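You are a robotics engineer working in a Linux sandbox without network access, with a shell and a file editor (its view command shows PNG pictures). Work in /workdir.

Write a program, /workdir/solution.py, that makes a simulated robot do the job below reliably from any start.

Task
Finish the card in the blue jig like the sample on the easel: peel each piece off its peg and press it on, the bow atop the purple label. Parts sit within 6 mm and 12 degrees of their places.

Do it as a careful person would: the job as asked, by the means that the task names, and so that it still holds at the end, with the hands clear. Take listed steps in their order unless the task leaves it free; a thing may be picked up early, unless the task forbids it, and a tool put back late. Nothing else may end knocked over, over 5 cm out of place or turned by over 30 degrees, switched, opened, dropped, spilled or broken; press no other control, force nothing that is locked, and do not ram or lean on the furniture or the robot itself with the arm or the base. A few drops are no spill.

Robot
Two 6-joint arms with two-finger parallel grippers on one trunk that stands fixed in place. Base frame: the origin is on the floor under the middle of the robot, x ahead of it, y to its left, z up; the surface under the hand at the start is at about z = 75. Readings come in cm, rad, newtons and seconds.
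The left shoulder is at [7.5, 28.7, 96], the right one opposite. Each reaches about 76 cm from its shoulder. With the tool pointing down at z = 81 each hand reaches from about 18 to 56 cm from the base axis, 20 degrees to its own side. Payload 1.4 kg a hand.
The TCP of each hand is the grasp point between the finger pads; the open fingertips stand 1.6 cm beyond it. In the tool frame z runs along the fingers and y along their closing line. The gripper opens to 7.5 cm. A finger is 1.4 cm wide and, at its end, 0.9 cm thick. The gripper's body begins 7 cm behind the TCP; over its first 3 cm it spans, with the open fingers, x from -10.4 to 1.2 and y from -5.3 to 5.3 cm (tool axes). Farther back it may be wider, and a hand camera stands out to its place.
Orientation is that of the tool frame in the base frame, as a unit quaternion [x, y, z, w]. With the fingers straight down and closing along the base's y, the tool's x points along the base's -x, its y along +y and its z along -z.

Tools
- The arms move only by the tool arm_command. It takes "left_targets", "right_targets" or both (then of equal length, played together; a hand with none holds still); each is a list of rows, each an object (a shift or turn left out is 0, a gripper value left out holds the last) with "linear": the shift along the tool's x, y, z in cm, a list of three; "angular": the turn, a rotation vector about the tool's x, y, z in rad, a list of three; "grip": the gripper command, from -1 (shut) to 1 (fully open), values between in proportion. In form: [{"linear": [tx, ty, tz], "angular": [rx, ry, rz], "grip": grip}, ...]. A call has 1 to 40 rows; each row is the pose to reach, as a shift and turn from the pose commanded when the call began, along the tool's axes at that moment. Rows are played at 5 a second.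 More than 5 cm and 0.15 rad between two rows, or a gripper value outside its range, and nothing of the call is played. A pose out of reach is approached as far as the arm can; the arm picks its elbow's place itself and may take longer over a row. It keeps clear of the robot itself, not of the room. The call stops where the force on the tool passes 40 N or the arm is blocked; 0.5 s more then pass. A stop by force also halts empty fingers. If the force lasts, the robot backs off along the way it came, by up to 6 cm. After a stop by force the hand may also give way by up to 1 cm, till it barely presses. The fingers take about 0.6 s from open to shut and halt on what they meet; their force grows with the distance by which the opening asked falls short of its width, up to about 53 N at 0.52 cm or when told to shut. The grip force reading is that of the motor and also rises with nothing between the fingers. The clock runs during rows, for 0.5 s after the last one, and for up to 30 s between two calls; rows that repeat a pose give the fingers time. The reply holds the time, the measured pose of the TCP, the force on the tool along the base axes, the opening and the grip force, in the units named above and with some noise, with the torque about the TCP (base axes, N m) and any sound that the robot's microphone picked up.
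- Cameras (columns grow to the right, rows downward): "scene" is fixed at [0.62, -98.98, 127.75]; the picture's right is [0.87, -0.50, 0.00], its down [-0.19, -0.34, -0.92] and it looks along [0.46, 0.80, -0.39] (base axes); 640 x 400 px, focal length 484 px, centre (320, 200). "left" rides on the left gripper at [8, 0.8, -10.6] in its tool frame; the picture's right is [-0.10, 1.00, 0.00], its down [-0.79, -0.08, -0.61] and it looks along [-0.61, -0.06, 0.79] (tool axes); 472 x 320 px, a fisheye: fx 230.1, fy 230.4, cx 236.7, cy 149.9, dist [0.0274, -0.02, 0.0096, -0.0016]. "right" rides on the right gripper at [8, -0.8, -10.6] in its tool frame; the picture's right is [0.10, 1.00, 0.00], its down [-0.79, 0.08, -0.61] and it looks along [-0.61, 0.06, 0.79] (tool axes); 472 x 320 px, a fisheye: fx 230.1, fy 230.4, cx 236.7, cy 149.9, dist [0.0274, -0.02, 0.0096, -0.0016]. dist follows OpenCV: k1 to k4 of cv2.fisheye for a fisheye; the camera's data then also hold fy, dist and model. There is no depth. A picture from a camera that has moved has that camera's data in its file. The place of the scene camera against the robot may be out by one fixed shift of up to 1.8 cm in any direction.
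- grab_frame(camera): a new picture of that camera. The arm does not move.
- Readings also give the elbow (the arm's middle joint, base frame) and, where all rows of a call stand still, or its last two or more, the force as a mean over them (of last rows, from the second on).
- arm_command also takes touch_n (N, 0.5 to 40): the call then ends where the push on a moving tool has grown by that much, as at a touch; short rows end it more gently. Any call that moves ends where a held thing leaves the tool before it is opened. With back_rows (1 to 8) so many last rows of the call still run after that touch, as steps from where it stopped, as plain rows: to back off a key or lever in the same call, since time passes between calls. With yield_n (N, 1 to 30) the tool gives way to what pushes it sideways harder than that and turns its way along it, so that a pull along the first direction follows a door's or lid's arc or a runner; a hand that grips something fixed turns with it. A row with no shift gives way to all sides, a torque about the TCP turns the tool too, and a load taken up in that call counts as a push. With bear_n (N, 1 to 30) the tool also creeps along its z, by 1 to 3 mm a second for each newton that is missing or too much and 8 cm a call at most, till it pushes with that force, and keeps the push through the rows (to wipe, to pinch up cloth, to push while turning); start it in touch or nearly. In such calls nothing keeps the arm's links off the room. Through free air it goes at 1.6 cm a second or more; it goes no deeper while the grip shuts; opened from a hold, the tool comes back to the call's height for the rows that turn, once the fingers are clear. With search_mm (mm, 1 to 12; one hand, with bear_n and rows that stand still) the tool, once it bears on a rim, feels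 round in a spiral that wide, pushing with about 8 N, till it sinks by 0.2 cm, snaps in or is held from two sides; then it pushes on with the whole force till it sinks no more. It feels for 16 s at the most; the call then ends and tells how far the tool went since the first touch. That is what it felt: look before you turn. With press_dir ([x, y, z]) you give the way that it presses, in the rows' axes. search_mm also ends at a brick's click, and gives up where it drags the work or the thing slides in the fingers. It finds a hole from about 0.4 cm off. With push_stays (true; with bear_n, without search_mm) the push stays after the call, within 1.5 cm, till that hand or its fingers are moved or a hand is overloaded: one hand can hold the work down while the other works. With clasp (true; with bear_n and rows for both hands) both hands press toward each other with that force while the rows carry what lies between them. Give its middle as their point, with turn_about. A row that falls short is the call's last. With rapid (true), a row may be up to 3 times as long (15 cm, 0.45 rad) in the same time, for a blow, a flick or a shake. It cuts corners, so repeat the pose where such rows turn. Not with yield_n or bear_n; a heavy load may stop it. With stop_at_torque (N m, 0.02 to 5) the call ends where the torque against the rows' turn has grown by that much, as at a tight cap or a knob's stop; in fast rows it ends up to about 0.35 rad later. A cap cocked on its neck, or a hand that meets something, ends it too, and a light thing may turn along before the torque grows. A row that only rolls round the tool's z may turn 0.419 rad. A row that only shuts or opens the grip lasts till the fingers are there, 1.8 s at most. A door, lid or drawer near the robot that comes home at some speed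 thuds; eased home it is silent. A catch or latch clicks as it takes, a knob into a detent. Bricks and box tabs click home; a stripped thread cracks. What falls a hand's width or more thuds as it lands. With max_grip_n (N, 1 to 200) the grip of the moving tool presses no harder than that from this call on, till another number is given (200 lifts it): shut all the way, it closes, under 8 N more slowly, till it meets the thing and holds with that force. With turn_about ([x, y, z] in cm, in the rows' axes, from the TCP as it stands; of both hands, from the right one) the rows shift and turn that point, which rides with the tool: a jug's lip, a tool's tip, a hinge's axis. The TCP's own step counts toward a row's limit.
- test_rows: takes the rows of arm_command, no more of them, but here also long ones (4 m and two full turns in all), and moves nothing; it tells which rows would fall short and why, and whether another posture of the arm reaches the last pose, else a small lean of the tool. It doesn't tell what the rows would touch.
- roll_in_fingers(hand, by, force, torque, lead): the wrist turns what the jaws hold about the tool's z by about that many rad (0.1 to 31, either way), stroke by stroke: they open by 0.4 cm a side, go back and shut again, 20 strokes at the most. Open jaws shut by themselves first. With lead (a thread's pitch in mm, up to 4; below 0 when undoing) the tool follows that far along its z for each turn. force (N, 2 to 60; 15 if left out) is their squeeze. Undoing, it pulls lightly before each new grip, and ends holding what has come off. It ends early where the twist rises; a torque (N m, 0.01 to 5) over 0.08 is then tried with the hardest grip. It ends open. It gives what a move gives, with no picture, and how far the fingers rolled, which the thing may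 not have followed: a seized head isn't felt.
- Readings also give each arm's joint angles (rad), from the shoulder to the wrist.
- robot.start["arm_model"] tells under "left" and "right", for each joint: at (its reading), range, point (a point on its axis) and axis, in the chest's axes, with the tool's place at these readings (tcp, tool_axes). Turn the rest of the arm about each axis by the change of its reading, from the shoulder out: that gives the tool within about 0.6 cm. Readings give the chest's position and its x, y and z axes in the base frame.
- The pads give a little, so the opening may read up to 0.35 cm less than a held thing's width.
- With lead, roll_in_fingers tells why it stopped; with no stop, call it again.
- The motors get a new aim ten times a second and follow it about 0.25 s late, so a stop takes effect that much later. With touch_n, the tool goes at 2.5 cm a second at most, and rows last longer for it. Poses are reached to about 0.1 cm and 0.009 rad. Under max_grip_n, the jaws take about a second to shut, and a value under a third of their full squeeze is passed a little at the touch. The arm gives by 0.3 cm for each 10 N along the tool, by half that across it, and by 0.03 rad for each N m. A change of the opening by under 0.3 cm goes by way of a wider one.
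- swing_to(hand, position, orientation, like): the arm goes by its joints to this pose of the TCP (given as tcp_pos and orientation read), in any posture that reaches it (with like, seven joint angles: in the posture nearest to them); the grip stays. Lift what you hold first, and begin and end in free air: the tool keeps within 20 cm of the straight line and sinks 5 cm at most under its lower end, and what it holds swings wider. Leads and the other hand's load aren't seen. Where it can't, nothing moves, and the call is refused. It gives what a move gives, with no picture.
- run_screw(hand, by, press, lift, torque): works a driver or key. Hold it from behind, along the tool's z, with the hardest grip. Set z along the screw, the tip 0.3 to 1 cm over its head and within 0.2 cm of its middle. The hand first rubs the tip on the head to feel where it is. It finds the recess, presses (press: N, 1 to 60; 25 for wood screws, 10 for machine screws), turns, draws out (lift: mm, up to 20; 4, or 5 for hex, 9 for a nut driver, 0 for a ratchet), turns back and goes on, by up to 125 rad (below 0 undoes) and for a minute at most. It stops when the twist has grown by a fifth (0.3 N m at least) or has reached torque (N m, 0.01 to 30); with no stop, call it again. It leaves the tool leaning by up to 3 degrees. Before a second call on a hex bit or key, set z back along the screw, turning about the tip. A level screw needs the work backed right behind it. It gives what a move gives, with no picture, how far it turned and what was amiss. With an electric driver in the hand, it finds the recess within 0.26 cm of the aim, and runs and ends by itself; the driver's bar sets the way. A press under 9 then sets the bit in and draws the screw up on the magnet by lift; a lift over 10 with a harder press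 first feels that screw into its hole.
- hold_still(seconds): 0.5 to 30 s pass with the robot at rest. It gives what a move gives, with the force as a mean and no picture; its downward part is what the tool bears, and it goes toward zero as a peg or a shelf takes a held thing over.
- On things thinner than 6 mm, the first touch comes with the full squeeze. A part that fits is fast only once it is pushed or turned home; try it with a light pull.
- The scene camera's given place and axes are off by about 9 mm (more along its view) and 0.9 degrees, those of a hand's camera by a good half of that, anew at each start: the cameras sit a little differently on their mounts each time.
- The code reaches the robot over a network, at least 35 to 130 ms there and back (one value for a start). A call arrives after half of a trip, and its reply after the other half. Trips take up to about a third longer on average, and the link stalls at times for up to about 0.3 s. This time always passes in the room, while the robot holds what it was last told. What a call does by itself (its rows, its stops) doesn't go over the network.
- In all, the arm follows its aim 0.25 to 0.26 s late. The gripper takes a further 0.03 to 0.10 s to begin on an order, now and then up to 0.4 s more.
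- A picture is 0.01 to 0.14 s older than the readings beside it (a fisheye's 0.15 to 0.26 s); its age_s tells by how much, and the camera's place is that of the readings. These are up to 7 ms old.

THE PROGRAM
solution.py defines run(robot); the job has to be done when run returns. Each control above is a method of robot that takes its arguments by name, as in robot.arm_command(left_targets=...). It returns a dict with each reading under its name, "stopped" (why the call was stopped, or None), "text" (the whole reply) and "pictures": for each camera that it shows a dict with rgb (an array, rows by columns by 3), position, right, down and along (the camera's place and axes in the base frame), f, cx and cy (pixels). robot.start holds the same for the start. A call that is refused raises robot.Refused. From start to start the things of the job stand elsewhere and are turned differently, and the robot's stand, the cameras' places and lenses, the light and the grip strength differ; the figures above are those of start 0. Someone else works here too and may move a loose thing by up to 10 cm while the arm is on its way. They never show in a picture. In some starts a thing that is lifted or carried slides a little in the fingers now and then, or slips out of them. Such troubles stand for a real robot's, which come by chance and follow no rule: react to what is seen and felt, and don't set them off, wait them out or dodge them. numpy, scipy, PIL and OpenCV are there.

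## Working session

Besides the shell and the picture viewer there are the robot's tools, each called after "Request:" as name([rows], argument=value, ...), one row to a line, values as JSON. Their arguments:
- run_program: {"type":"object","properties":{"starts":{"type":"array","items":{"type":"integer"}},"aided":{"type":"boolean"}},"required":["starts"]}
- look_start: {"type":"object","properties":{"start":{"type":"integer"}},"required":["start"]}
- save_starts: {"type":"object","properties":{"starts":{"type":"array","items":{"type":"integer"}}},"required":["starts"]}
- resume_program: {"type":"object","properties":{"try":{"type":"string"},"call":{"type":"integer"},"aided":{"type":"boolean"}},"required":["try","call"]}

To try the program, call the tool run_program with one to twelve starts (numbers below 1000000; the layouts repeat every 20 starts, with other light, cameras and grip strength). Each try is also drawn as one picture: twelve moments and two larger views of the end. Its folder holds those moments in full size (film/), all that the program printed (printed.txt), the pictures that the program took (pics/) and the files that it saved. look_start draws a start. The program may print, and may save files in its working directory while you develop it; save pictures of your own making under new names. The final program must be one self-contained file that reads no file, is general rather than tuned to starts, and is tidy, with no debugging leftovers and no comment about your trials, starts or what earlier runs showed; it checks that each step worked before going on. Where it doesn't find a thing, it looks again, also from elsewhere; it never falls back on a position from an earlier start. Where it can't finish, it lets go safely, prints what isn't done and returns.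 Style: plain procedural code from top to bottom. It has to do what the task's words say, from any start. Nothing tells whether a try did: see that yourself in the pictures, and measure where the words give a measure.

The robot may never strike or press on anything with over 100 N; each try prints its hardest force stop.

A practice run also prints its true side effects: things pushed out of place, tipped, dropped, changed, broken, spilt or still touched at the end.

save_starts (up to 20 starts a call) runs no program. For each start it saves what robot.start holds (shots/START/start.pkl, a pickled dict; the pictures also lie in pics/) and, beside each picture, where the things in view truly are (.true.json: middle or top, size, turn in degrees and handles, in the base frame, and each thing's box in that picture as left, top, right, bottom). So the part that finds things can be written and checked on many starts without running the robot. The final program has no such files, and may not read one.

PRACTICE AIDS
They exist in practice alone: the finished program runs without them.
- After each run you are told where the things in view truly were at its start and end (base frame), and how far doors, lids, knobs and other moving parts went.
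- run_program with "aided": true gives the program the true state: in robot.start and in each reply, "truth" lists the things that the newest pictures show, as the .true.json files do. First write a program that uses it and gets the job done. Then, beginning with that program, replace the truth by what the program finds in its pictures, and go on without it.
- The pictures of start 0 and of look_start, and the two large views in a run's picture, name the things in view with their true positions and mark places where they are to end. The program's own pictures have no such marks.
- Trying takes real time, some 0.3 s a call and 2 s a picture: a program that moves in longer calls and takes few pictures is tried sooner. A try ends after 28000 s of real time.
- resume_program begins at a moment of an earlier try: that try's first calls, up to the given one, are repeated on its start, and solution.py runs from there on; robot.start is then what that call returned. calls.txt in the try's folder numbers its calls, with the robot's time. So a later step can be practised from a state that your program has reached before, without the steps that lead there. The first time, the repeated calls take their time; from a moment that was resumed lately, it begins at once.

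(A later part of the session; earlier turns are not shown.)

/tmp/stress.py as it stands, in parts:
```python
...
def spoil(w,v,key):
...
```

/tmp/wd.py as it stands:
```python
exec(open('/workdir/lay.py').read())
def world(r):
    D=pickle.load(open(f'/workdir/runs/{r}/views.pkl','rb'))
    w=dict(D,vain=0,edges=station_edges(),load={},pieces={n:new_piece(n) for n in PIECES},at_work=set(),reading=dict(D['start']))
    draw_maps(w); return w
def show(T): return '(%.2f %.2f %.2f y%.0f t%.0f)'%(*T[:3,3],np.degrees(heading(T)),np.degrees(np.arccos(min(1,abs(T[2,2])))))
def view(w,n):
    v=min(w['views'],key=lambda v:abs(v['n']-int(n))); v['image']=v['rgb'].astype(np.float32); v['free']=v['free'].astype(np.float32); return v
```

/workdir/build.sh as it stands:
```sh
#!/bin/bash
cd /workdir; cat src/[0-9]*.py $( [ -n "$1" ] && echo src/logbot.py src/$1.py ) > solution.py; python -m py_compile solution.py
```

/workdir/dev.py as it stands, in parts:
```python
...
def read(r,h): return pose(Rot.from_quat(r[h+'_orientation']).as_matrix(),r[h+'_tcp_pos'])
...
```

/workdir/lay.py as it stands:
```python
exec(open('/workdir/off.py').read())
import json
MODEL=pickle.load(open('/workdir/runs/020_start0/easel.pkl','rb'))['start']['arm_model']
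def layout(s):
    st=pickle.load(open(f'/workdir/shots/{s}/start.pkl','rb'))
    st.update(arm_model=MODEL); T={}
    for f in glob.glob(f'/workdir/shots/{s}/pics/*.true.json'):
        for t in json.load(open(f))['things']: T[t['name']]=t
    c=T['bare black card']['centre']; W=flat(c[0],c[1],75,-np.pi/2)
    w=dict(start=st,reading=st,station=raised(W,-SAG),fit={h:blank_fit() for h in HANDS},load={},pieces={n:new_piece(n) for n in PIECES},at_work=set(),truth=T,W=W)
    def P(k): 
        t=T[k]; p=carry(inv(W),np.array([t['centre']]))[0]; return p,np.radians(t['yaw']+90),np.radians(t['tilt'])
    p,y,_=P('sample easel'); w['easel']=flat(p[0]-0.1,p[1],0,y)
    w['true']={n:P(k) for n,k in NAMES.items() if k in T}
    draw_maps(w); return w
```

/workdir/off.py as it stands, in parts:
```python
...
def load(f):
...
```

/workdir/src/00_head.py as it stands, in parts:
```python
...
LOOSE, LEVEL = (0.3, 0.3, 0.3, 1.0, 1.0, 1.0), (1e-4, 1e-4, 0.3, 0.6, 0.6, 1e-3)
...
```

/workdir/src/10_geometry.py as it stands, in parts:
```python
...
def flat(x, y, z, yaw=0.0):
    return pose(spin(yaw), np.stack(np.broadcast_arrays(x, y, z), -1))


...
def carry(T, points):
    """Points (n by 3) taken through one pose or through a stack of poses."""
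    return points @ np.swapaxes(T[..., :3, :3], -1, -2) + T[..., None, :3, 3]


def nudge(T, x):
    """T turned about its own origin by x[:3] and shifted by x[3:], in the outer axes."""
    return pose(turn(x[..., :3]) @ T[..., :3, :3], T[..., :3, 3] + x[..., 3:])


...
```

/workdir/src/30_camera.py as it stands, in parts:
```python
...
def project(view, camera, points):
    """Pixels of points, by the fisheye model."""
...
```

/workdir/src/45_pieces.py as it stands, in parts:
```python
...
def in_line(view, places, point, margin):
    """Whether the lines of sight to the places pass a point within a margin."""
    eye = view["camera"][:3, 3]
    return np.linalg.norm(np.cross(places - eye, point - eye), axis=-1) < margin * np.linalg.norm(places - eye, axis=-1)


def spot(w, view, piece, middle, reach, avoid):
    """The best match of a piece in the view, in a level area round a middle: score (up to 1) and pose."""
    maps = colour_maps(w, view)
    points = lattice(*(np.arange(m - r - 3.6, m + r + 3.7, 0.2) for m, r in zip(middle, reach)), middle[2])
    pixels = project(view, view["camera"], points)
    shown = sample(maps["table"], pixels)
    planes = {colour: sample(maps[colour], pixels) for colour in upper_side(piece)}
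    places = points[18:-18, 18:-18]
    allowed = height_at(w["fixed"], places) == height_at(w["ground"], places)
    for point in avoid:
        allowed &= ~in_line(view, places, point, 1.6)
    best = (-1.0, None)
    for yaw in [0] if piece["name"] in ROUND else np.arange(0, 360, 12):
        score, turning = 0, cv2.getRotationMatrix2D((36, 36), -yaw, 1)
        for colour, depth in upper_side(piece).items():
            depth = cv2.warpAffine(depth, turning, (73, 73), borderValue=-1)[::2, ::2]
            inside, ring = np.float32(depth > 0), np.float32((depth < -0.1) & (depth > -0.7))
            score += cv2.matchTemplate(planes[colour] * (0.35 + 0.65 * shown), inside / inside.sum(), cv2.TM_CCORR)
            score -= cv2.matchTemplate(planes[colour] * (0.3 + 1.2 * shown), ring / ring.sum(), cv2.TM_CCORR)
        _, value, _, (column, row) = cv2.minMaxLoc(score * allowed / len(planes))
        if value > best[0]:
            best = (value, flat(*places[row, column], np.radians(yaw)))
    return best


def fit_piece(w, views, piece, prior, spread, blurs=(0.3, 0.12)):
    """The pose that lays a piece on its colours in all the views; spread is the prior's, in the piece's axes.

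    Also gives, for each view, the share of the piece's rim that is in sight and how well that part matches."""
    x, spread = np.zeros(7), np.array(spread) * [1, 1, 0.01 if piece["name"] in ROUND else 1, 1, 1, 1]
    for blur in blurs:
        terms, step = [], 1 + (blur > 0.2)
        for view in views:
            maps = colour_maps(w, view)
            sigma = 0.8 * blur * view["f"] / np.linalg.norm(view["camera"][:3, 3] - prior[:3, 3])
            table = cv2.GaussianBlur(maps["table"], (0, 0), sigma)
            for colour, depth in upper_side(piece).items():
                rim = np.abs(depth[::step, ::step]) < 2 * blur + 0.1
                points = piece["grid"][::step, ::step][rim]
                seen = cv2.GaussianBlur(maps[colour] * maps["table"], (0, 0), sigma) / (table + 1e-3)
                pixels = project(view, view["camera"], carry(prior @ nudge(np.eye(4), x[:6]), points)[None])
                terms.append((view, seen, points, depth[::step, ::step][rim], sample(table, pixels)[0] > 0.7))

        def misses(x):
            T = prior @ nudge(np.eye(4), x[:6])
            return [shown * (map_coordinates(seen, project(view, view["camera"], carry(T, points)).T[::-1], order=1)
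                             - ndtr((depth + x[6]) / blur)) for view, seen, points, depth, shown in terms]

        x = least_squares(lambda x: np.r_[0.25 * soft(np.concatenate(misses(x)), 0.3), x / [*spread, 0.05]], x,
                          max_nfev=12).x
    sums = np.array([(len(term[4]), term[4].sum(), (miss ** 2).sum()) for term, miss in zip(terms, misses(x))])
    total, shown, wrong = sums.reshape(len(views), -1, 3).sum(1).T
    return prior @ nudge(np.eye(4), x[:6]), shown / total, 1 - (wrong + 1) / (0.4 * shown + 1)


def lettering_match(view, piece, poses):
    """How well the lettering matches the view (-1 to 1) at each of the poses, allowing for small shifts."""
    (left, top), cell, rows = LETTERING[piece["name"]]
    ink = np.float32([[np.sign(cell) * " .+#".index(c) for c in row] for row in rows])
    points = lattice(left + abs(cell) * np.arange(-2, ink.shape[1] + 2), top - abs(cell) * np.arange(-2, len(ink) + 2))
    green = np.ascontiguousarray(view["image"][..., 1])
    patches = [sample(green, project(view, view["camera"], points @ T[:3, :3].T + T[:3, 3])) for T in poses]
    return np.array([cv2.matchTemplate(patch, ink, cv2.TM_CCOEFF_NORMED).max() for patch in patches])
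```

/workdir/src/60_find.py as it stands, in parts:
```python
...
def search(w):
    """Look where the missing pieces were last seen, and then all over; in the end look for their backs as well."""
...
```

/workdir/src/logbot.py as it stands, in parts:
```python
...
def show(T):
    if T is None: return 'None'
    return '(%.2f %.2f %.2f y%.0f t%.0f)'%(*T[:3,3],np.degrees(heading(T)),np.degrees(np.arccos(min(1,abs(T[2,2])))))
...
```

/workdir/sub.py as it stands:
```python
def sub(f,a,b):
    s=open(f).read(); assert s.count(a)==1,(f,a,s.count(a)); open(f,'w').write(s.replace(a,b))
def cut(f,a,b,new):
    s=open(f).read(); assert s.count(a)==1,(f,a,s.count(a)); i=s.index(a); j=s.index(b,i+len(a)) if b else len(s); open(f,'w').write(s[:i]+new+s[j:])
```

View /tmp/v.png

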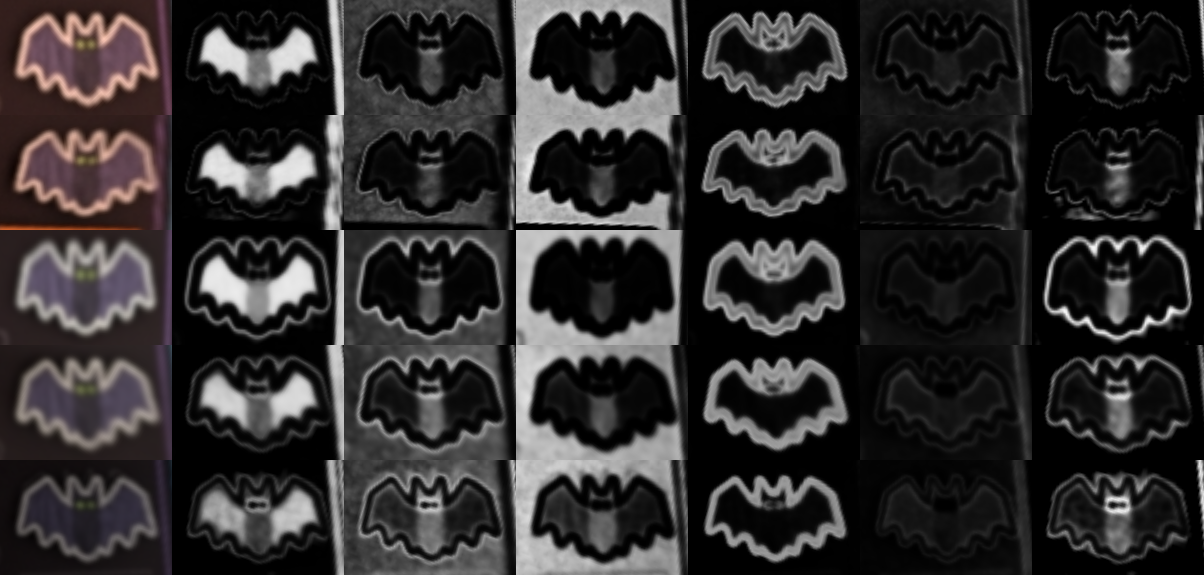

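```bash
cd /workdir; cat > /tmp/p.py <<'E'
from sub import sub
P='src/45_pieces.py'
sub(P,'''    Also gives, for each view, the share of the piece's rim that is in sight and how well that part matches."""''',
'''    Also gives, for each view, the share of the piece's rim that is in sight and how well that part matches:
    1 at best, and 0.4 at most where none of the piece's colours show."""''')
sub(P,'''    sums = np.array([(len(term[4]), term[4].sum(), (miss ** 2).sum()) for term, miss in zip(terms, misses(x))])
    total, shown, wrong = sums.reshape(len(views), -1, 3).sum(1).T
    return prior @ nudge(np.eye(4), x[:6]), shown / total, 1 - (wrong + 1) / (0.4 * shown + 1)
''','''    sums = np.array([(len(shown), shown.sum(), miss @ miss, shown @ ndtr((depth + x[6]) / blur) ** 2)
                     for (*_, depth, shown), miss in zip(terms, misses(x))])
    total, shown, wrong, blank = sums.reshape(len(views), -1, 4).sum(1).T
    match = np.minimum(1 - (wrong + 1) / (0.4 * shown + 1), 1.4 - (wrong + 1) / (blank + 1))
    return prior @ nudge(np.eye(4), x[:6]), shown / total, match
''')
sub(P,'np.float32(depth > 0), np.float32','np.float32(depth > 0.1), np.float32')
E
PYTHONPATH=. python /tmp/p.py && ./build.sh && cat > /tmp/fp.py <<'E'
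__name__,me='x',__name__
exec(open('/tmp/stress.py').read())
__name__=me
def job2(a):
    r,k=a; w=world(r); L=open(f'runs/{r}/log.txt').read().split('\n'); out=[]
    i=next(i for i,l in enumerate(L) if l.startswith('SEARCH')); j=next(j for j,l in enumerate(L) if l.startswith('  found'))
    tr=lambda ls:{m[1]:tuple(map(float,m.groups()[1:])) for l in ls for m in [re.match(r'(?:  found|CHECK) (\w+) .*true\((\S+) (\S+) (\S+) y(\S+) t(\S+)\)',l)] if m}
    ns=[int(re.search(r'#(\d+)',l)[1]) for l in L[i:j] if 'look #' in l][:2]
    sets=[(ns,tr(L[j:j+6]),False)]
    if L[-3].startswith('CHECK'): sets.append(([w['views'][-1]['n']],tr(L[-9:]),True))
    for ns,T,end in sets:
        w['pieces']['moon']['pressed']=end
        for n in ns:
            v=spoil(w,view(w,n),k)
            for name,(x,y,z,yaw,t) in T.items():
                p=w['pieces'][name]; P=flat(x,y,z+(0.2 if name!='bow' else -0.12),np.radians(yaw))
                F,s,m=fit_piece(w,[v],p,P,LOOSE[:5]+(0.3,))
                if s[0]>0.85 and not(end and name in('moon','label')): out.append((name+'*'*end,'T',spot(w,v,p,np.array([x,y,0.7 if z<2 else z]),(2,2),[])[0],m[0],r,n))
                av=[P[:3,3]]+([carry(flat(*T['pumpkin'][:3],np.radians(T['pumpkin'][3])),np.array([[0,-1.5,0]]))[0]] if name=='banner' and 'pumpkin' in T else [])
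                sc,G=spot(w,v,p,(20,6,0.7),(32,19),av)
                if sc>0.15:
                    F,s,m=fit_piece(w,[v],p,G,LOOSE[:5]+(0.3,))
                    if s[0]>0.5 and not any(in_line(v,F[:3,3],q,1.3) for q in av): out.append((name+'*'*end,'F',sc,m[0],r,n,show(F)))
    return out
if __name__=='__main__':
    R=[f.split('/')[1] for f in sorted(glob.glob('runs/%s/views.pkl'%sys.argv[1])) if '060_' not in f]
    O=sum(mp.Pool(2).map(job2,[(r,k) for r in R for k in sys.argv[2].split(',')],1),[]); pickle.dump(O,open('/tmp/fp.pkl','wb'))
    for n in sorted({o[0] for o in O}):
        t=np.array([o[2:4] for o in O if o[0]==n and o[1]=='T']).reshape(-1,2); f=sorted([o for o in O if o[0]==n and o[1]=='F'],key=lambda o:-o[3])
        print(n,len(t),'spot',np.sort(t[:,0])[:5],'match',np.sort(t[:,1])[:5],'| false',len(f),[('%.2f/%.2f'%o[2:4],o[4][:3]+o[4][9:],o[5]) for o in f[:3]])
E
time python /tmp/fp.py '06[124]*' none,dark
```

```text
banner 34 spot [0.58 0.58 0.59 0.6  0.63] match [0.87 0.87 0.87 0.88 0.88] | false 10 [('0.50/0.83', '061126', 23), ('0.48/0.82', '064206', 23), ('0.48/0.82', '064206', 23)]
bat 32 spot [0.39 0.45 0.45 0.46 0.47] match [0.91 0.91 0.92 0.92 0.92] | false 43 [('0.29/0.84', '061197', 26), ('0.27/0.83', '062197', 26), ('0.32/0.83', '061197', 26)]
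bow 20 spot [0.55 0.58 0.64 0.7  0.75] match [0.91 0.91 0.91 0.91 0.91] | false 31 [('0.39/0.88', '061116', 26), ('0.36/0.88', '062116', 26), ('0.36/0.88', '061116', 26)]
label 26 spot [0.55 0.55 0.56 0.58 0.59] match [0.84 0.85 0.85 0.85 0.86] | false 16 [('0.22/0.76', '061116', 22), ('0.22/0.75', '062116', 22), ('0.22/0.74', '061116', 22)]
moon 24 spot [0.75 0.77 0.77 0.78 0.79] match [0.96 0.96 0.97 0.97 0.97] | false 0 []
pumpkin 32 spot [0.53 0.53 0.55 0.56 0.57] match [0.9  0.91 0.91 0.91 0.92] | false 46 [('0.29/0.84', '061109', 26), ('0.29/0.83', '061109', 26), ('0.29/0.82', '064208', 22)]
real	1m3.757s
user	1m57.707s
sys	0m3.173s
```

```bash
cd /workdir; sed -i "s/if L\[-3\].startswith('CHECK'): sets.append((\[w\['views'\]\[-1\]\['n'\]\],tr(L\[-9:\]),True))/sets.append(([v['n'] for v in w['views'][-2:]],tr([l for l in L if l.startswith('CHECK')][-6:]),True))/" /tmp/fp.py; python /tmp/fp.py '06[124]*' none,dark | cut -c1-200; cat > /tmp/t.py <<'E'
exec(open('/tmp/wd.py').read())
import re
O=pickle.load(open('/tmp/fp.pkl','rb')); F=sorted([o for o in O if o[1]=='F' and o[3]>0.8 and o[2]>0.25],key=lambda o:-o[2]); ims=[]; seen=set()
for o in F:
    x,y,z,yaw,t=[float(a.lstrip('yt')) for a in o[6][1:-1].split()]
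    k=(o[0],int(o[4][9:])%20,round(x/4),round(y/4))
    if k in seen: continue
    seen.add(k); w=world(o[4]); v=view(w,o[5]); T=flat(x,y,z,np.radians(yaw)); im=v['rgb'][...,::-1].copy()
    px=project(v,v['camera'],carry(T,w['pieces'][o[0].strip('*')]['outline'])); c=px.mean(0)
    im=cv2.warpAffine(im,np.float32([[2,0,100-2*c[0]],[0,2,100-2*c[1]]]),(200,200)); cv2.polylines(im,[((px-c)*2+100).astype(np.int32)],True,(0,255,0),1)
    cv2.putText(im,'%s %.2f %.2f t%.0f'%(o[0],o[2],o[3],t),(2,12),0,0.45,(0,0,255),1); ims.append(im)
ims=ims[:21]
while len(ims)%7: ims.append(0*ims[0])
cv2.imwrite('/tmp/v.png',np.vstack([np.hstack(ims[i:i+7]) for i in range(0,len(ims),7)]))
E
python /tmp/t.py
```

```text
banner 34 spot [0.58 0.58 0.59 0.6  0.63] match [0.87 0.87 0.87 0.88 0.88] | false 10 [('0.50/0.83', '061126', 23), ('0.48/0.82', '064206', 23), ('0.48/0.82', '064206', 23)]
banner* 26 spot [0.25 0.42 0.91 0.91 0.92] match [0.86 0.92 0.97 0.97 0.97] | false 34 [('0.30/0.78', '064208', 641), ('0.21/0.74', '064208', 641), ('0.50/0.73', '061116', 675)]
bat 32 spot [0.39 0.45 0.45 0.46 0.47] match [0.91 0.91 0.92 0.92 0.92] | false 43 [('0.29/0.84', '061197', 26), ('0.27/0.83', '062197', 26), ('0.32/0.83', '061197', 26)]
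bat* 48 spot [0.41 0.42 0.43 0.44 0.45] match [0.91 0.92 0.92 0.92 0.93] | false 47 [('0.29/0.85', '064206', 623), ('0.28/0.84', '061126', 425), ('0.28/0.84', '061126', 425)]
bow 20 spot [0.55 0.58 0.64 0.7  0.75] match [0.91 0.91 0.91 0.91 0.91] | false 31 [('0.39/0.88', '061116', 26), ('0.36/0.88', '062116', 26), ('0.36/0.88', '061116', 26)]
bow* 48 spot [0.65 0.65 0.66 0.66 0.67] match [0.91 0.91 0.92 0.92 0.93] | false 46 [('0.29/0.86', '064216', 585), ('0.30/0.86', '064216', 585), ('0.33/0.85', '061111', 510)]
label 26 spot [0.55 0.55 0.56 0.58 0.59] match [0.84 0.85 0.85 0.85 0.86] | false 16 [('0.22/0.76', '061116', 22), ('0.22/0.75', '062116', 22), ('0.22/0.74', '061116', 22)]
label* 0 spot [] match [] | false 31 [('0.45/0.83', '064206', 620), ('0.49/0.83', '064206', 620), ('0.51/0.78', '061126', 422)]
moon 24 spot [0.75 0.77 0.77 0.78 0.79] match [0.96 0.96 0.97 0.97 0.97] | false 0 []
moon* 0 spot [] match [] | false 10 [('0.15/0.36', '062197', 486), ('0.16/0.35', '062197', 486), ('0.15/0.33', '061197', 525)]
pumpkin 32 spot [0.53 0.53 0.55 0.56 0.57] match [0.9  0.91 0.91 0.91 0.92] | false 46 [('0.29/0.84', '061109', 26), ('0.29/0.83', '061109', 26), ('0.29/0.82', '064208', 22)]
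pumpkin* 22 spot [0.84 0.85 0.85 0.85 0.85] match [0.93 0.94 0.95 0.95 0.95] | false 46 [('0.31/0.78', '064208', 644), ('0.31/0.78', '064206', 623), ('0.31/0.78', '064208', 644)]
```

View /tmp/v.png

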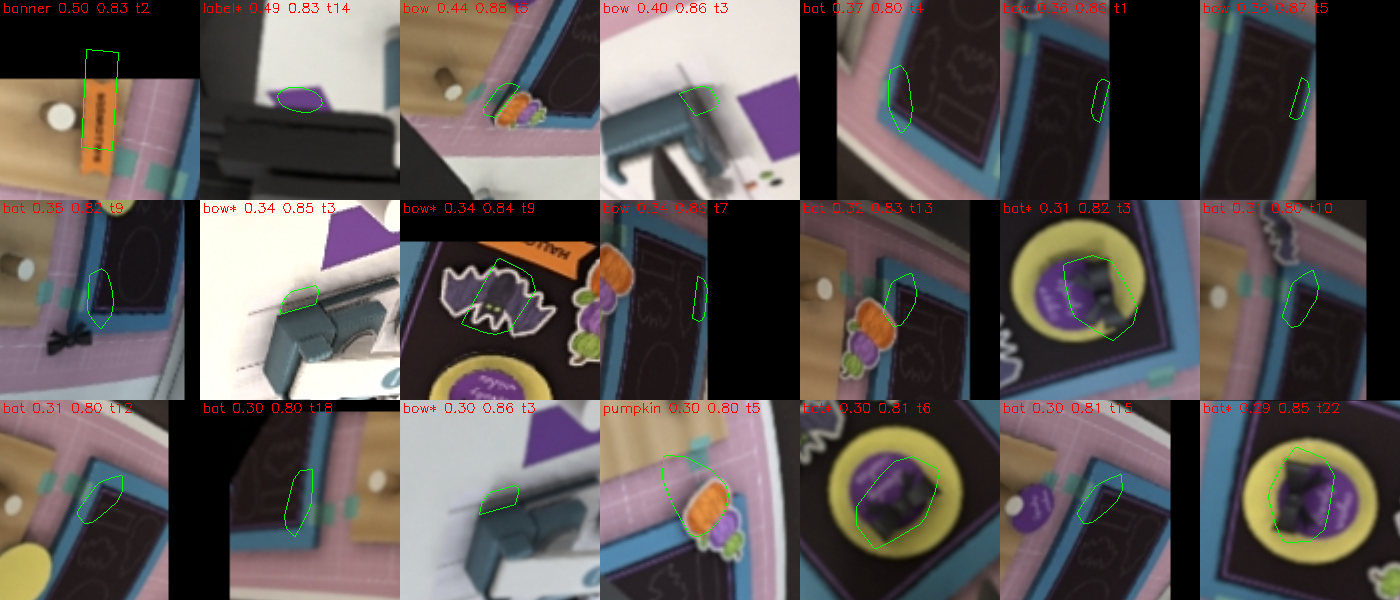

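```bash
cd /workdir; cat off.py | head -5; cp src/45_pieces.py /tmp/45.bak; sed -i 's|    match = np.minimum(1 - (wrong + 1) / (0.4 \* shown + 1), 1.4 - (wrong + 1) / (blank + 1))|    match = 1 - (wrong + 1) / (blank + 1)|' src/45_pieces.py; ./build.sh; python /tmp/fp.py '06[124]*' none,dark | cut -c1-200; cat > /tmp/hard.py <<'E'
__name__,me='x',__name__
exec(open('/tmp/stress.py').read())
__name__=me
def job3(r):
    w=world(r); out=[]
    for l in open(f'runs/{r}/log.txt'):
        m=re.match(r'MEASURE (\w+) try \d+ True \((\S+) (\S+) (\S+) y(\S+) t(\S+)\) true\((\S+) (\S+) (\S+) y(\S+) t(\S+)\).*#(\d+)',l)
        if not m or float(m[11])>90: continue
        x,y,z,yaw,t,X,Y=map(float,m.groups()[1:8]); p=w['pieces'][m[1]]
        if np.hypot(x-X,y-Y)>0.6: continue
        hard=t>3 or y<-9
        if not hard and m[1] not in('bat','bow'): continue
        w['pieces']['moon']['pressed']=z>1.5 and abs(x)<2
        vs=[spoil(w,view(w,v['n']),'none') for v in [v for v in w['views'] if v['n']<=int(m[12])][-2:]]
        T=fit_piece(w,vs,p,flat(x,y,z,np.radians(yaw)),LOOSE)[0]; F,s,mm=fit_piece(w,vs,p,T,LOOSE)
        out.append((m[1]+'!'*hard,max(spot(w,v,p,T[:3,3],(1,1),[])[0] for v in vs),mm.max(),mm.min(),r,int(m[12]),t))
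        for v in w['views']: v.pop('image',None)
    return out
if __name__=='__main__':
    R=[f.split('/')[1] for f in sorted(glob.glob('runs/%s/views.pkl'%sys.argv[1])) if '060_' not in f]
    O=sum(mp.Pool(2).map(job3,R,1),[])
    for n in sorted({o[0] for o in O}):
        a=np.array([o[1:4] for o in O if o[0]==n]); print(n,len(a),'spot',np.sort(a[:,0])[:6],'best',np.sort(a[:,1])[:6],'worst',np.sort(a[:,2])[:6],np.median(a,0))
E
time python /tmp/hard.py '0[56]*'; cp /tmp/45.bak src/45_pieces.py; ./build.sh
```

```text
import sys,time,pickle,glob; sys.path.insert(0,'/workdir')
import dev
exec(''.join(open(f).read() for f in sorted(glob.glob('/workdir/src/[0-9]*.py'))))
np.set_printoptions(precision=2,suppress=True,linewidth=200)
NAMES={'moon':'moon sticker','label':'round label sticker','pumpkin':'pumpkin sticker','bat':'bat sticker','banner':'banner sticker','bow':'ribbon bow'}
banner 34 spot [0.58 0.58 0.59 0.6  0.63] match [0.73 0.76 0.77 0.77 0.77] | false 10 [('0.50/0.81', '061126', 23), ('0.48/0.81', '064206', 23), ('0.48/0.81', '064206', 23)]
banner* 26 spot [0.25 0.42 0.91 0.91 0.92] match [0.54 0.79 0.96 0.97 0.97] | false 34 [('0.47/0.72', '064216', 582), ('0.47/0.72', '064216', 582), ('0.44/0.70', '062116', 627)]
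bat 32 spot [0.39 0.45 0.45 0.46 0.47] match [0.8  0.81 0.82 0.83 0.83] | false 43 [('0.19/0.63', '064218', 23), ('0.18/0.62', '062116', 22), ('0.17/0.61', '064218', 23)]
bat* 48 spot [0.41 0.42 0.43 0.44 0.45] match [0.8  0.82 0.83 0.83 0.83] | false 47 [('0.29/0.63', '064206', 623), ('0.30/0.57', '061116', 678), ('0.30/0.57', '061116', 678)]
bow 20 spot [0.55 0.58 0.64 0.7  0.75] match [0.87 0.87 0.87 0.88 0.88] | false 31 [('0.30/0.79', '064218', 23), ('0.28/0.77', '064218', 23), ('0.40/0.74', '062116', 22)]
bow* 48 spot [0.65 0.65 0.66 0.66 0.67] match [0.85 0.86 0.87 0.87 0.88] | false 46 [('0.40/0.77', '064208', 641), ('0.36/0.77', '064208', 641), ('0.44/0.72', '061109', 454)]
label 26 spot [0.55 0.55 0.56 0.58 0.59] match [0.68 0.69 0.7  0.71 0.72] | false 16 [('0.22/0.82', '061116', 22), ('0.22/0.81', '062116', 22), ('0.27/0.80', '064216', 22)]
label* 0 spot [] match [] | false 31 [('0.49/0.80', '064206', 620), ('0.45/0.80', '064206', 620), ('0.21/0.79', '061197', 525)]
moon 24 spot [0.75 0.77 0.77 0.78 0.79] match [0.94 0.95 0.95 0.95 0.95] | false 0 []
moon* 0 spot [] match [] | false 10 [('0.15/-0.04', '062197', 486), ('0.16/-0.05', '062197', 486), ('0.15/-0.07', '061197', 525)]
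pumpkin 32 spot [0.53 0.53 0.55 0.56 0.57] match [0.73 0.73 0.74 0.74 0.74] | false 46 [('0.29/0.54', '061111', 26), ('0.29/0.54', '061111', 26), ('0.29/0.44', '061109', 26)]
pumpkin* 22 spot [0.84 0.85 0.85 0.85 0.85] match [0.91 0.91 0.91 0.91 0.92] | false 46 [('0.31/0.64', '061197', 525), ('0.31/0.51', '061119', 533), ('0.31/0.51', '061119', 533)]
banner! 9 spot [0.63 0.85 0.9  0.91 0.92 0.94] best [0.96 0.98 0.98 0.98 0.98 0.98] worst [0.94 0.95 0.95 0.97 0.97 0.97] [0.92 0.98 0.97]
bat 38 spot [0.57 0.58 0.6  0.61 0.62 0.63] best [0.86 0.86 0.87 0.87 0.88 0.88] worst [0.83 0.84 0.85 0.85 0.85 0.86] [0.69 0.9  0.89]
bat! 13 spot [0.55 0.56 0.59 0.6  0.66 0.66] best [0.88 0.9  0.9  0.9  0.9  0.91] worst [0.86 0.86 0.88 0.88 0.88 0.89] [0.67 0.91 0.89]
bow 71 spot [0.66 0.74 0.75 0.75 0.75 0.77] best [0.74 0.88 0.88 0.88 0.88 0.89] worst [0.72 0.79 0.8  0.81 0.81 0.81] [0.87 0.94 0.89]
bow! 19 spot [0.59 0.6  0.63 0.63 0.71 0.74] best [0.77 0.84 0.85 0.86 0.86 0.86] worst [0.63 0.72 0.78 0.79 0.81 0.83] [0.77 0.92 0.91]
label! 11 spot [0.74 0.76 0.77 0.78 0.79 0.79] best [0.91 0.93 0.95 0.95 0.96 0.96] worst [0.91 0.93 0.93 0.94 0.95 0.95] [0.79 0.96 0.95]
moon! 5 spot [0.88 0.9  0.9  0.91 0.91] best [0.98 0.99 0.99 0.99 0.99] worst [0.79 0.95 0.96 0.99 0.99] [0.9  0.99 0.96]
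pumpkin! 10 spot [0.87 0.88 0.88 0.89 0.9  0.91] best [0.93 0.93 0.93 0.93 0.93 0.93] worst [0.92 0.92 0.92 0.92 0.93 0.93] [0.9  0.93 0.93]
real	2m17.187s
user	3m55.329s
sys	0m7.245s
```

```bash
cd /workdir; diff -r src src_bak_063 | grep -c '^[<>]'; grep -n 'match = ' src/45_pieces.py; grep -n 'depth > 0' src/45_pieces.py; cat > /tmp/near.py <<'E'
__name__,me='x',__name__
exec(open('/tmp/stress.py').read())
__name__=me
import inspect
src=open('/workdir/src/45_pieces.py').read(); src=src[src.index('def fit_piece'):src.index('def lettering_match')]
exec(re.sub(r'    match = np.minimum.*','    match = np.r_[1 - (wrong + 1) / (0.4 * shown + 1), 1 - (wrong + 1) / (blank + 1)]',src))
def job4(r):
    w=world(r); out=[]; L=open(f'runs/{r}/log.txt').read().split('\n')
    for i,l in enumerate(L[:-2]):
        m=re.match(r'   fit (\w+) \((\S+) (\S+) (\S+) y(\S+) t(\S+)\) \[(\S+)\] \[(\S+)\]',l)
        if not m or 'look #' not in L[i-1]: continue
        x,y,z,yaw,t,s,mm=map(float,m.groups()[1:]); n=int(re.search(r'#(\d+)',L[i-1])[1])
        kind='held' if L[i+1].startswith('  held') else 'hover'
        if s<0.5 or mm<0.7 or t>3 or n%2: continue
        w['pieces']['moon']['pressed']=m[1] in('label','bow')
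        v=spoil(w,view(w,n),'none'); T,s2,m2=fit_piece(w,[v],w['pieces'][m[1]],flat(x,y,z,np.radians(yaw)),(0.03,0.03,0.03,.1,.1,.03),(0.12,))
        out.append((m[1]+' '+kind,*m2,mm,r,n))
        for v in w['views']: v.pop('image',None)
    return out
if __name__=='__main__':
    R=[f.split('/')[1] for f in sorted(glob.glob('runs/%s/views.pkl'%sys.argv[1])) if '060_' not in f]
    O=sum(mp.Pool(2).map(job4,R,1),[])
    for n in sorted({o[0] for o in O}):
        a=np.array([o[1:4] for o in O if o[0]==n]); print(n,len(a),'old',np.sort(a[:,0])[:5],'blank',np.sort(a[:,1])[:5],np.median(a,0),[o[4:] for o in O if o[0]==n and o[2]<0.55][:3])
E
time python /tmp/near.py '06[124]*'
```

```text
34
220:    match = np.minimum(1 - (wrong + 1) / (0.4 * shown + 1), 1.4 - (wrong + 1) / (blank + 1))
182:            inside, ring = np.float32(depth > 0.1), np.float32((depth < -0.1) & (depth > -0.7))
banner held 25 old [0.93 0.96 0.97 0.98 0.98] blank [0.92 0.94 0.97 0.97 0.97] [0.98 0.97 0.98] []
banner hover 23 old [0.97 0.98 0.98 0.98 0.99] blank [0.94 0.98 0.98 0.98 0.98] [0.99 0.98 0.99] []
bat held 27 old [0.71 0.75 0.77 0.78 0.84] blank [0.5  0.58 0.62 0.67 0.77] [0.91 0.85 0.89] [('064_start208', 52)]
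bat hover 16 old [0.92 0.94 0.94 0.94 0.95] blank [0.84 0.88 0.89 0.9  0.91] [0.95 0.92 0.95] []
bow held 34 old [0.76 0.78 0.78 0.8  0.81] blank [0.77 0.77 0.79 0.8  0.8 ] [0.87 0.87 0.88] []
bow hover 32 old [0.8  0.87 0.88 0.88 0.9 ] blank [0.74 0.83 0.86 0.88 0.88] [0.92 0.91 0.92] []
label held 18 old [0.9  0.91 0.92 0.93 0.95] blank [0.87 0.89 0.9  0.92 0.93] [0.96 0.95 0.96] []
label hover 12 old [0.96 0.96 0.96 0.96 0.96] blank [0.93 0.93 0.93 0.93 0.94] [0.97 0.95 0.97] []
moon held 22 old [0.77 0.78 0.83 0.84 0.85] blank [0.46 0.47 0.66 0.73 0.73] [0.91 0.88 0.91] [('061_start111', 252), ('062_start116', 352)]
moon hover 36 old [0.76 0.88 0.92 0.93 0.94] blank [0.73 0.86 0.88 0.88 0.88] [0.99 0.99 0.99] []
pumpkin held 21 old [0.89 0.9  0.9  0.9  0.9 ] blank [0.74 0.77 0.81 0.82 0.85] [0.94 0.91 0.94] []
pumpkin hover 24 old [0.94 0.94 0.94 0.94 0.94] blank [0.87 0.91 0.91 0.92 0.92] [0.95 0.93 0.95] []
real	1m39.185s
user	2m55.180s
sys	0m10.253s
```

```bash
cd /workdir; ls src; wc -l src/*; sed -n 170,300p src/45_pieces.py
```

```text
00_head.py
10_geometry.py
20_arm.py
30_camera.py
40_map.py
45_pieces.py
50_survey.py
60_find.py
70_plan.py
80_act.py
bond.py
collect.py
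deep.py
dev.py
logbot.py
probe.py
tilt.py
   86 src/00_head.py
   84 src/10_geometry.py
  177 src/20_arm.py
  227 src/30_camera.py
  122 src/40_map.py
  231 src/45_pieces.py
  118 src/50_survey.py
  127 src/60_find.py
  165 src/70_plan.py
  375 src/80_act.py
   35 src/bond.py
    6 src/collect.py
   15 src/deep.py
    1 src/dev.py
   82 src/logbot.py
   21 src/probe.py
   25 src/tilt.py
 1897 total
    pixels = project(view, view["camera"], points)
    shown = sample(maps["table"], pixels)
    planes = {colour: sample(maps[colour], pixels) for colour in upper_side(piece)}
    places = points[18:-18, 18:-18]
    allowed = height_at(w["fixed"], places) == height_at(w["ground"], places)
    for point in avoid:
        allowed &= ~in_line(view, places, point, 1.6)
    best = (-1.0, None)
    for yaw in [0] if piece["name"] in ROUND else np.arange(0, 360, 12):
        score, turning = 0, cv2.getRotationMatrix2D((36, 36), -yaw, 1)
        for colour, depth in upper_side(piece).items():
            depth = cv2.warpAffine(depth, turning, (73, 73), borderValue=-1)[::2, ::2]
            inside, ring = np.float32(depth > 0.1), np.float32((depth < -0.1) & (depth > -0.7))
            score += cv2.matchTemplate(planes[colour] * (0.35 + 0.65 * shown), inside / inside.sum(), cv2.TM_CCORR)
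            score -= cv2.matchTemplate(planes[colour] * (0.3 + 1.2 * shown), ring / ring.sum(), cv2.TM_CCORR)
        _, value, _, (column, row) = cv2.minMaxLoc(score * allowed / len(planes))
        if value > best[0]:
            best = (value, flat(*places[row, column], np.radians(yaw)))
    return best


def fit_piece(w, views, piece, prior, spread, blurs=(0.3, 0.12)):
    """The pose that lays a piece on its colours in all the views; spread is the prior's, in the piece's axes.

    Also gives, for each view, the share of the piece's rim that is in sight and how well that part matches:
    1 at best, and 0.4 at most where none of the piece's colours show."""
    x, spread = np.zeros(7), np.array(spread) * [1, 1, 0.01 if piece["name"] in ROUND else 1, 1, 1, 1]
    for blur in blurs:
        terms, step = [], 1 + (blur > 0.2)
        for view in views:
            maps = colour_maps(w, view)
            sigma = 0.8 * blur * view["f"] / np.linalg.norm(view["camera"][:3, 3] - prior[:3, 3])
            table = cv2.GaussianBlur(maps["table"], (0, 0), sigma)
            for colour, depth in upper_side(piece).items():
                rim = np.abs(depth[::step, ::step]) < 2 * blur + 0.1
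                points = piece["grid"][::step, ::step][rim]
                seen = cv2.GaussianBlur(maps[colour] * maps["table"], (0, 0), sigma) / (table + 1e-3)
                pixels = project(view, view["camera"], carry(prior @ nudge(np.eye(4), x[:6]), points)[None])
                terms.append((view, seen, points, depth[::step, ::step][rim], sample(table, pixels)[0] > 0.7))

        def misses(x):
            T = prior @ nudge(np.eye(4), x[:6])
            return [shown * (map_coordinates(seen, project(view, view["camera"], carry(T, points)).T[::-1], order=1)
                             - ndtr((depth + x[6]) / blur)) for view, seen, points, depth, shown in terms]

        x = least_squares(lambda x: np.r_[0.25 * soft(np.concatenate(misses(x)), 0.3), x / [*spread, 0.05]], x,
                          max_nfev=12).x
    sums = np.array([(len(shown), shown.sum(), miss @ miss, shown @ ndtr((depth + x[6]) / blur) ** 2)
                     for (*_, depth, shown), miss in zip(terms, misses(x))])
    total, shown, wrong, blank = sums.reshape(len(views), -1, 4).sum(1).T
    match = np.minimum(1 - (wrong + 1) / (0.4 * shown + 1), 1.4 - (wrong + 1) / (blank + 1))
    return prior @ nudge(np.eye(4), x[:6]), shown / total, match


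def lettering_match(view, piece, poses):
    """How well the lettering matches the view (-1 to 1) at each of the poses, allowing for small shifts."""
    (left, top), cell, rows = LETTERING[piece["name"]]
    ink = np.float32([[np.sign(cell) * " .+#".index(c) for c in row] for row in rows])
    points = lattice(left + abs(cell) * np.arange(-2, ink.shape[1] + 2), top - abs(cell) * np.arange(-2, len(ink) + 2))
    green = np.ascontiguousarray(view["image"][..., 1])
    patches = [sample(green, project(view, view["camera"], points @ T[:3, :3].T + T[:3, 3])) for T in poses]
    return np.array([cv2.matchTemplate(patch, ink, cv2.TM_CCOEFF_NORMED).max() for patch in patches])
```

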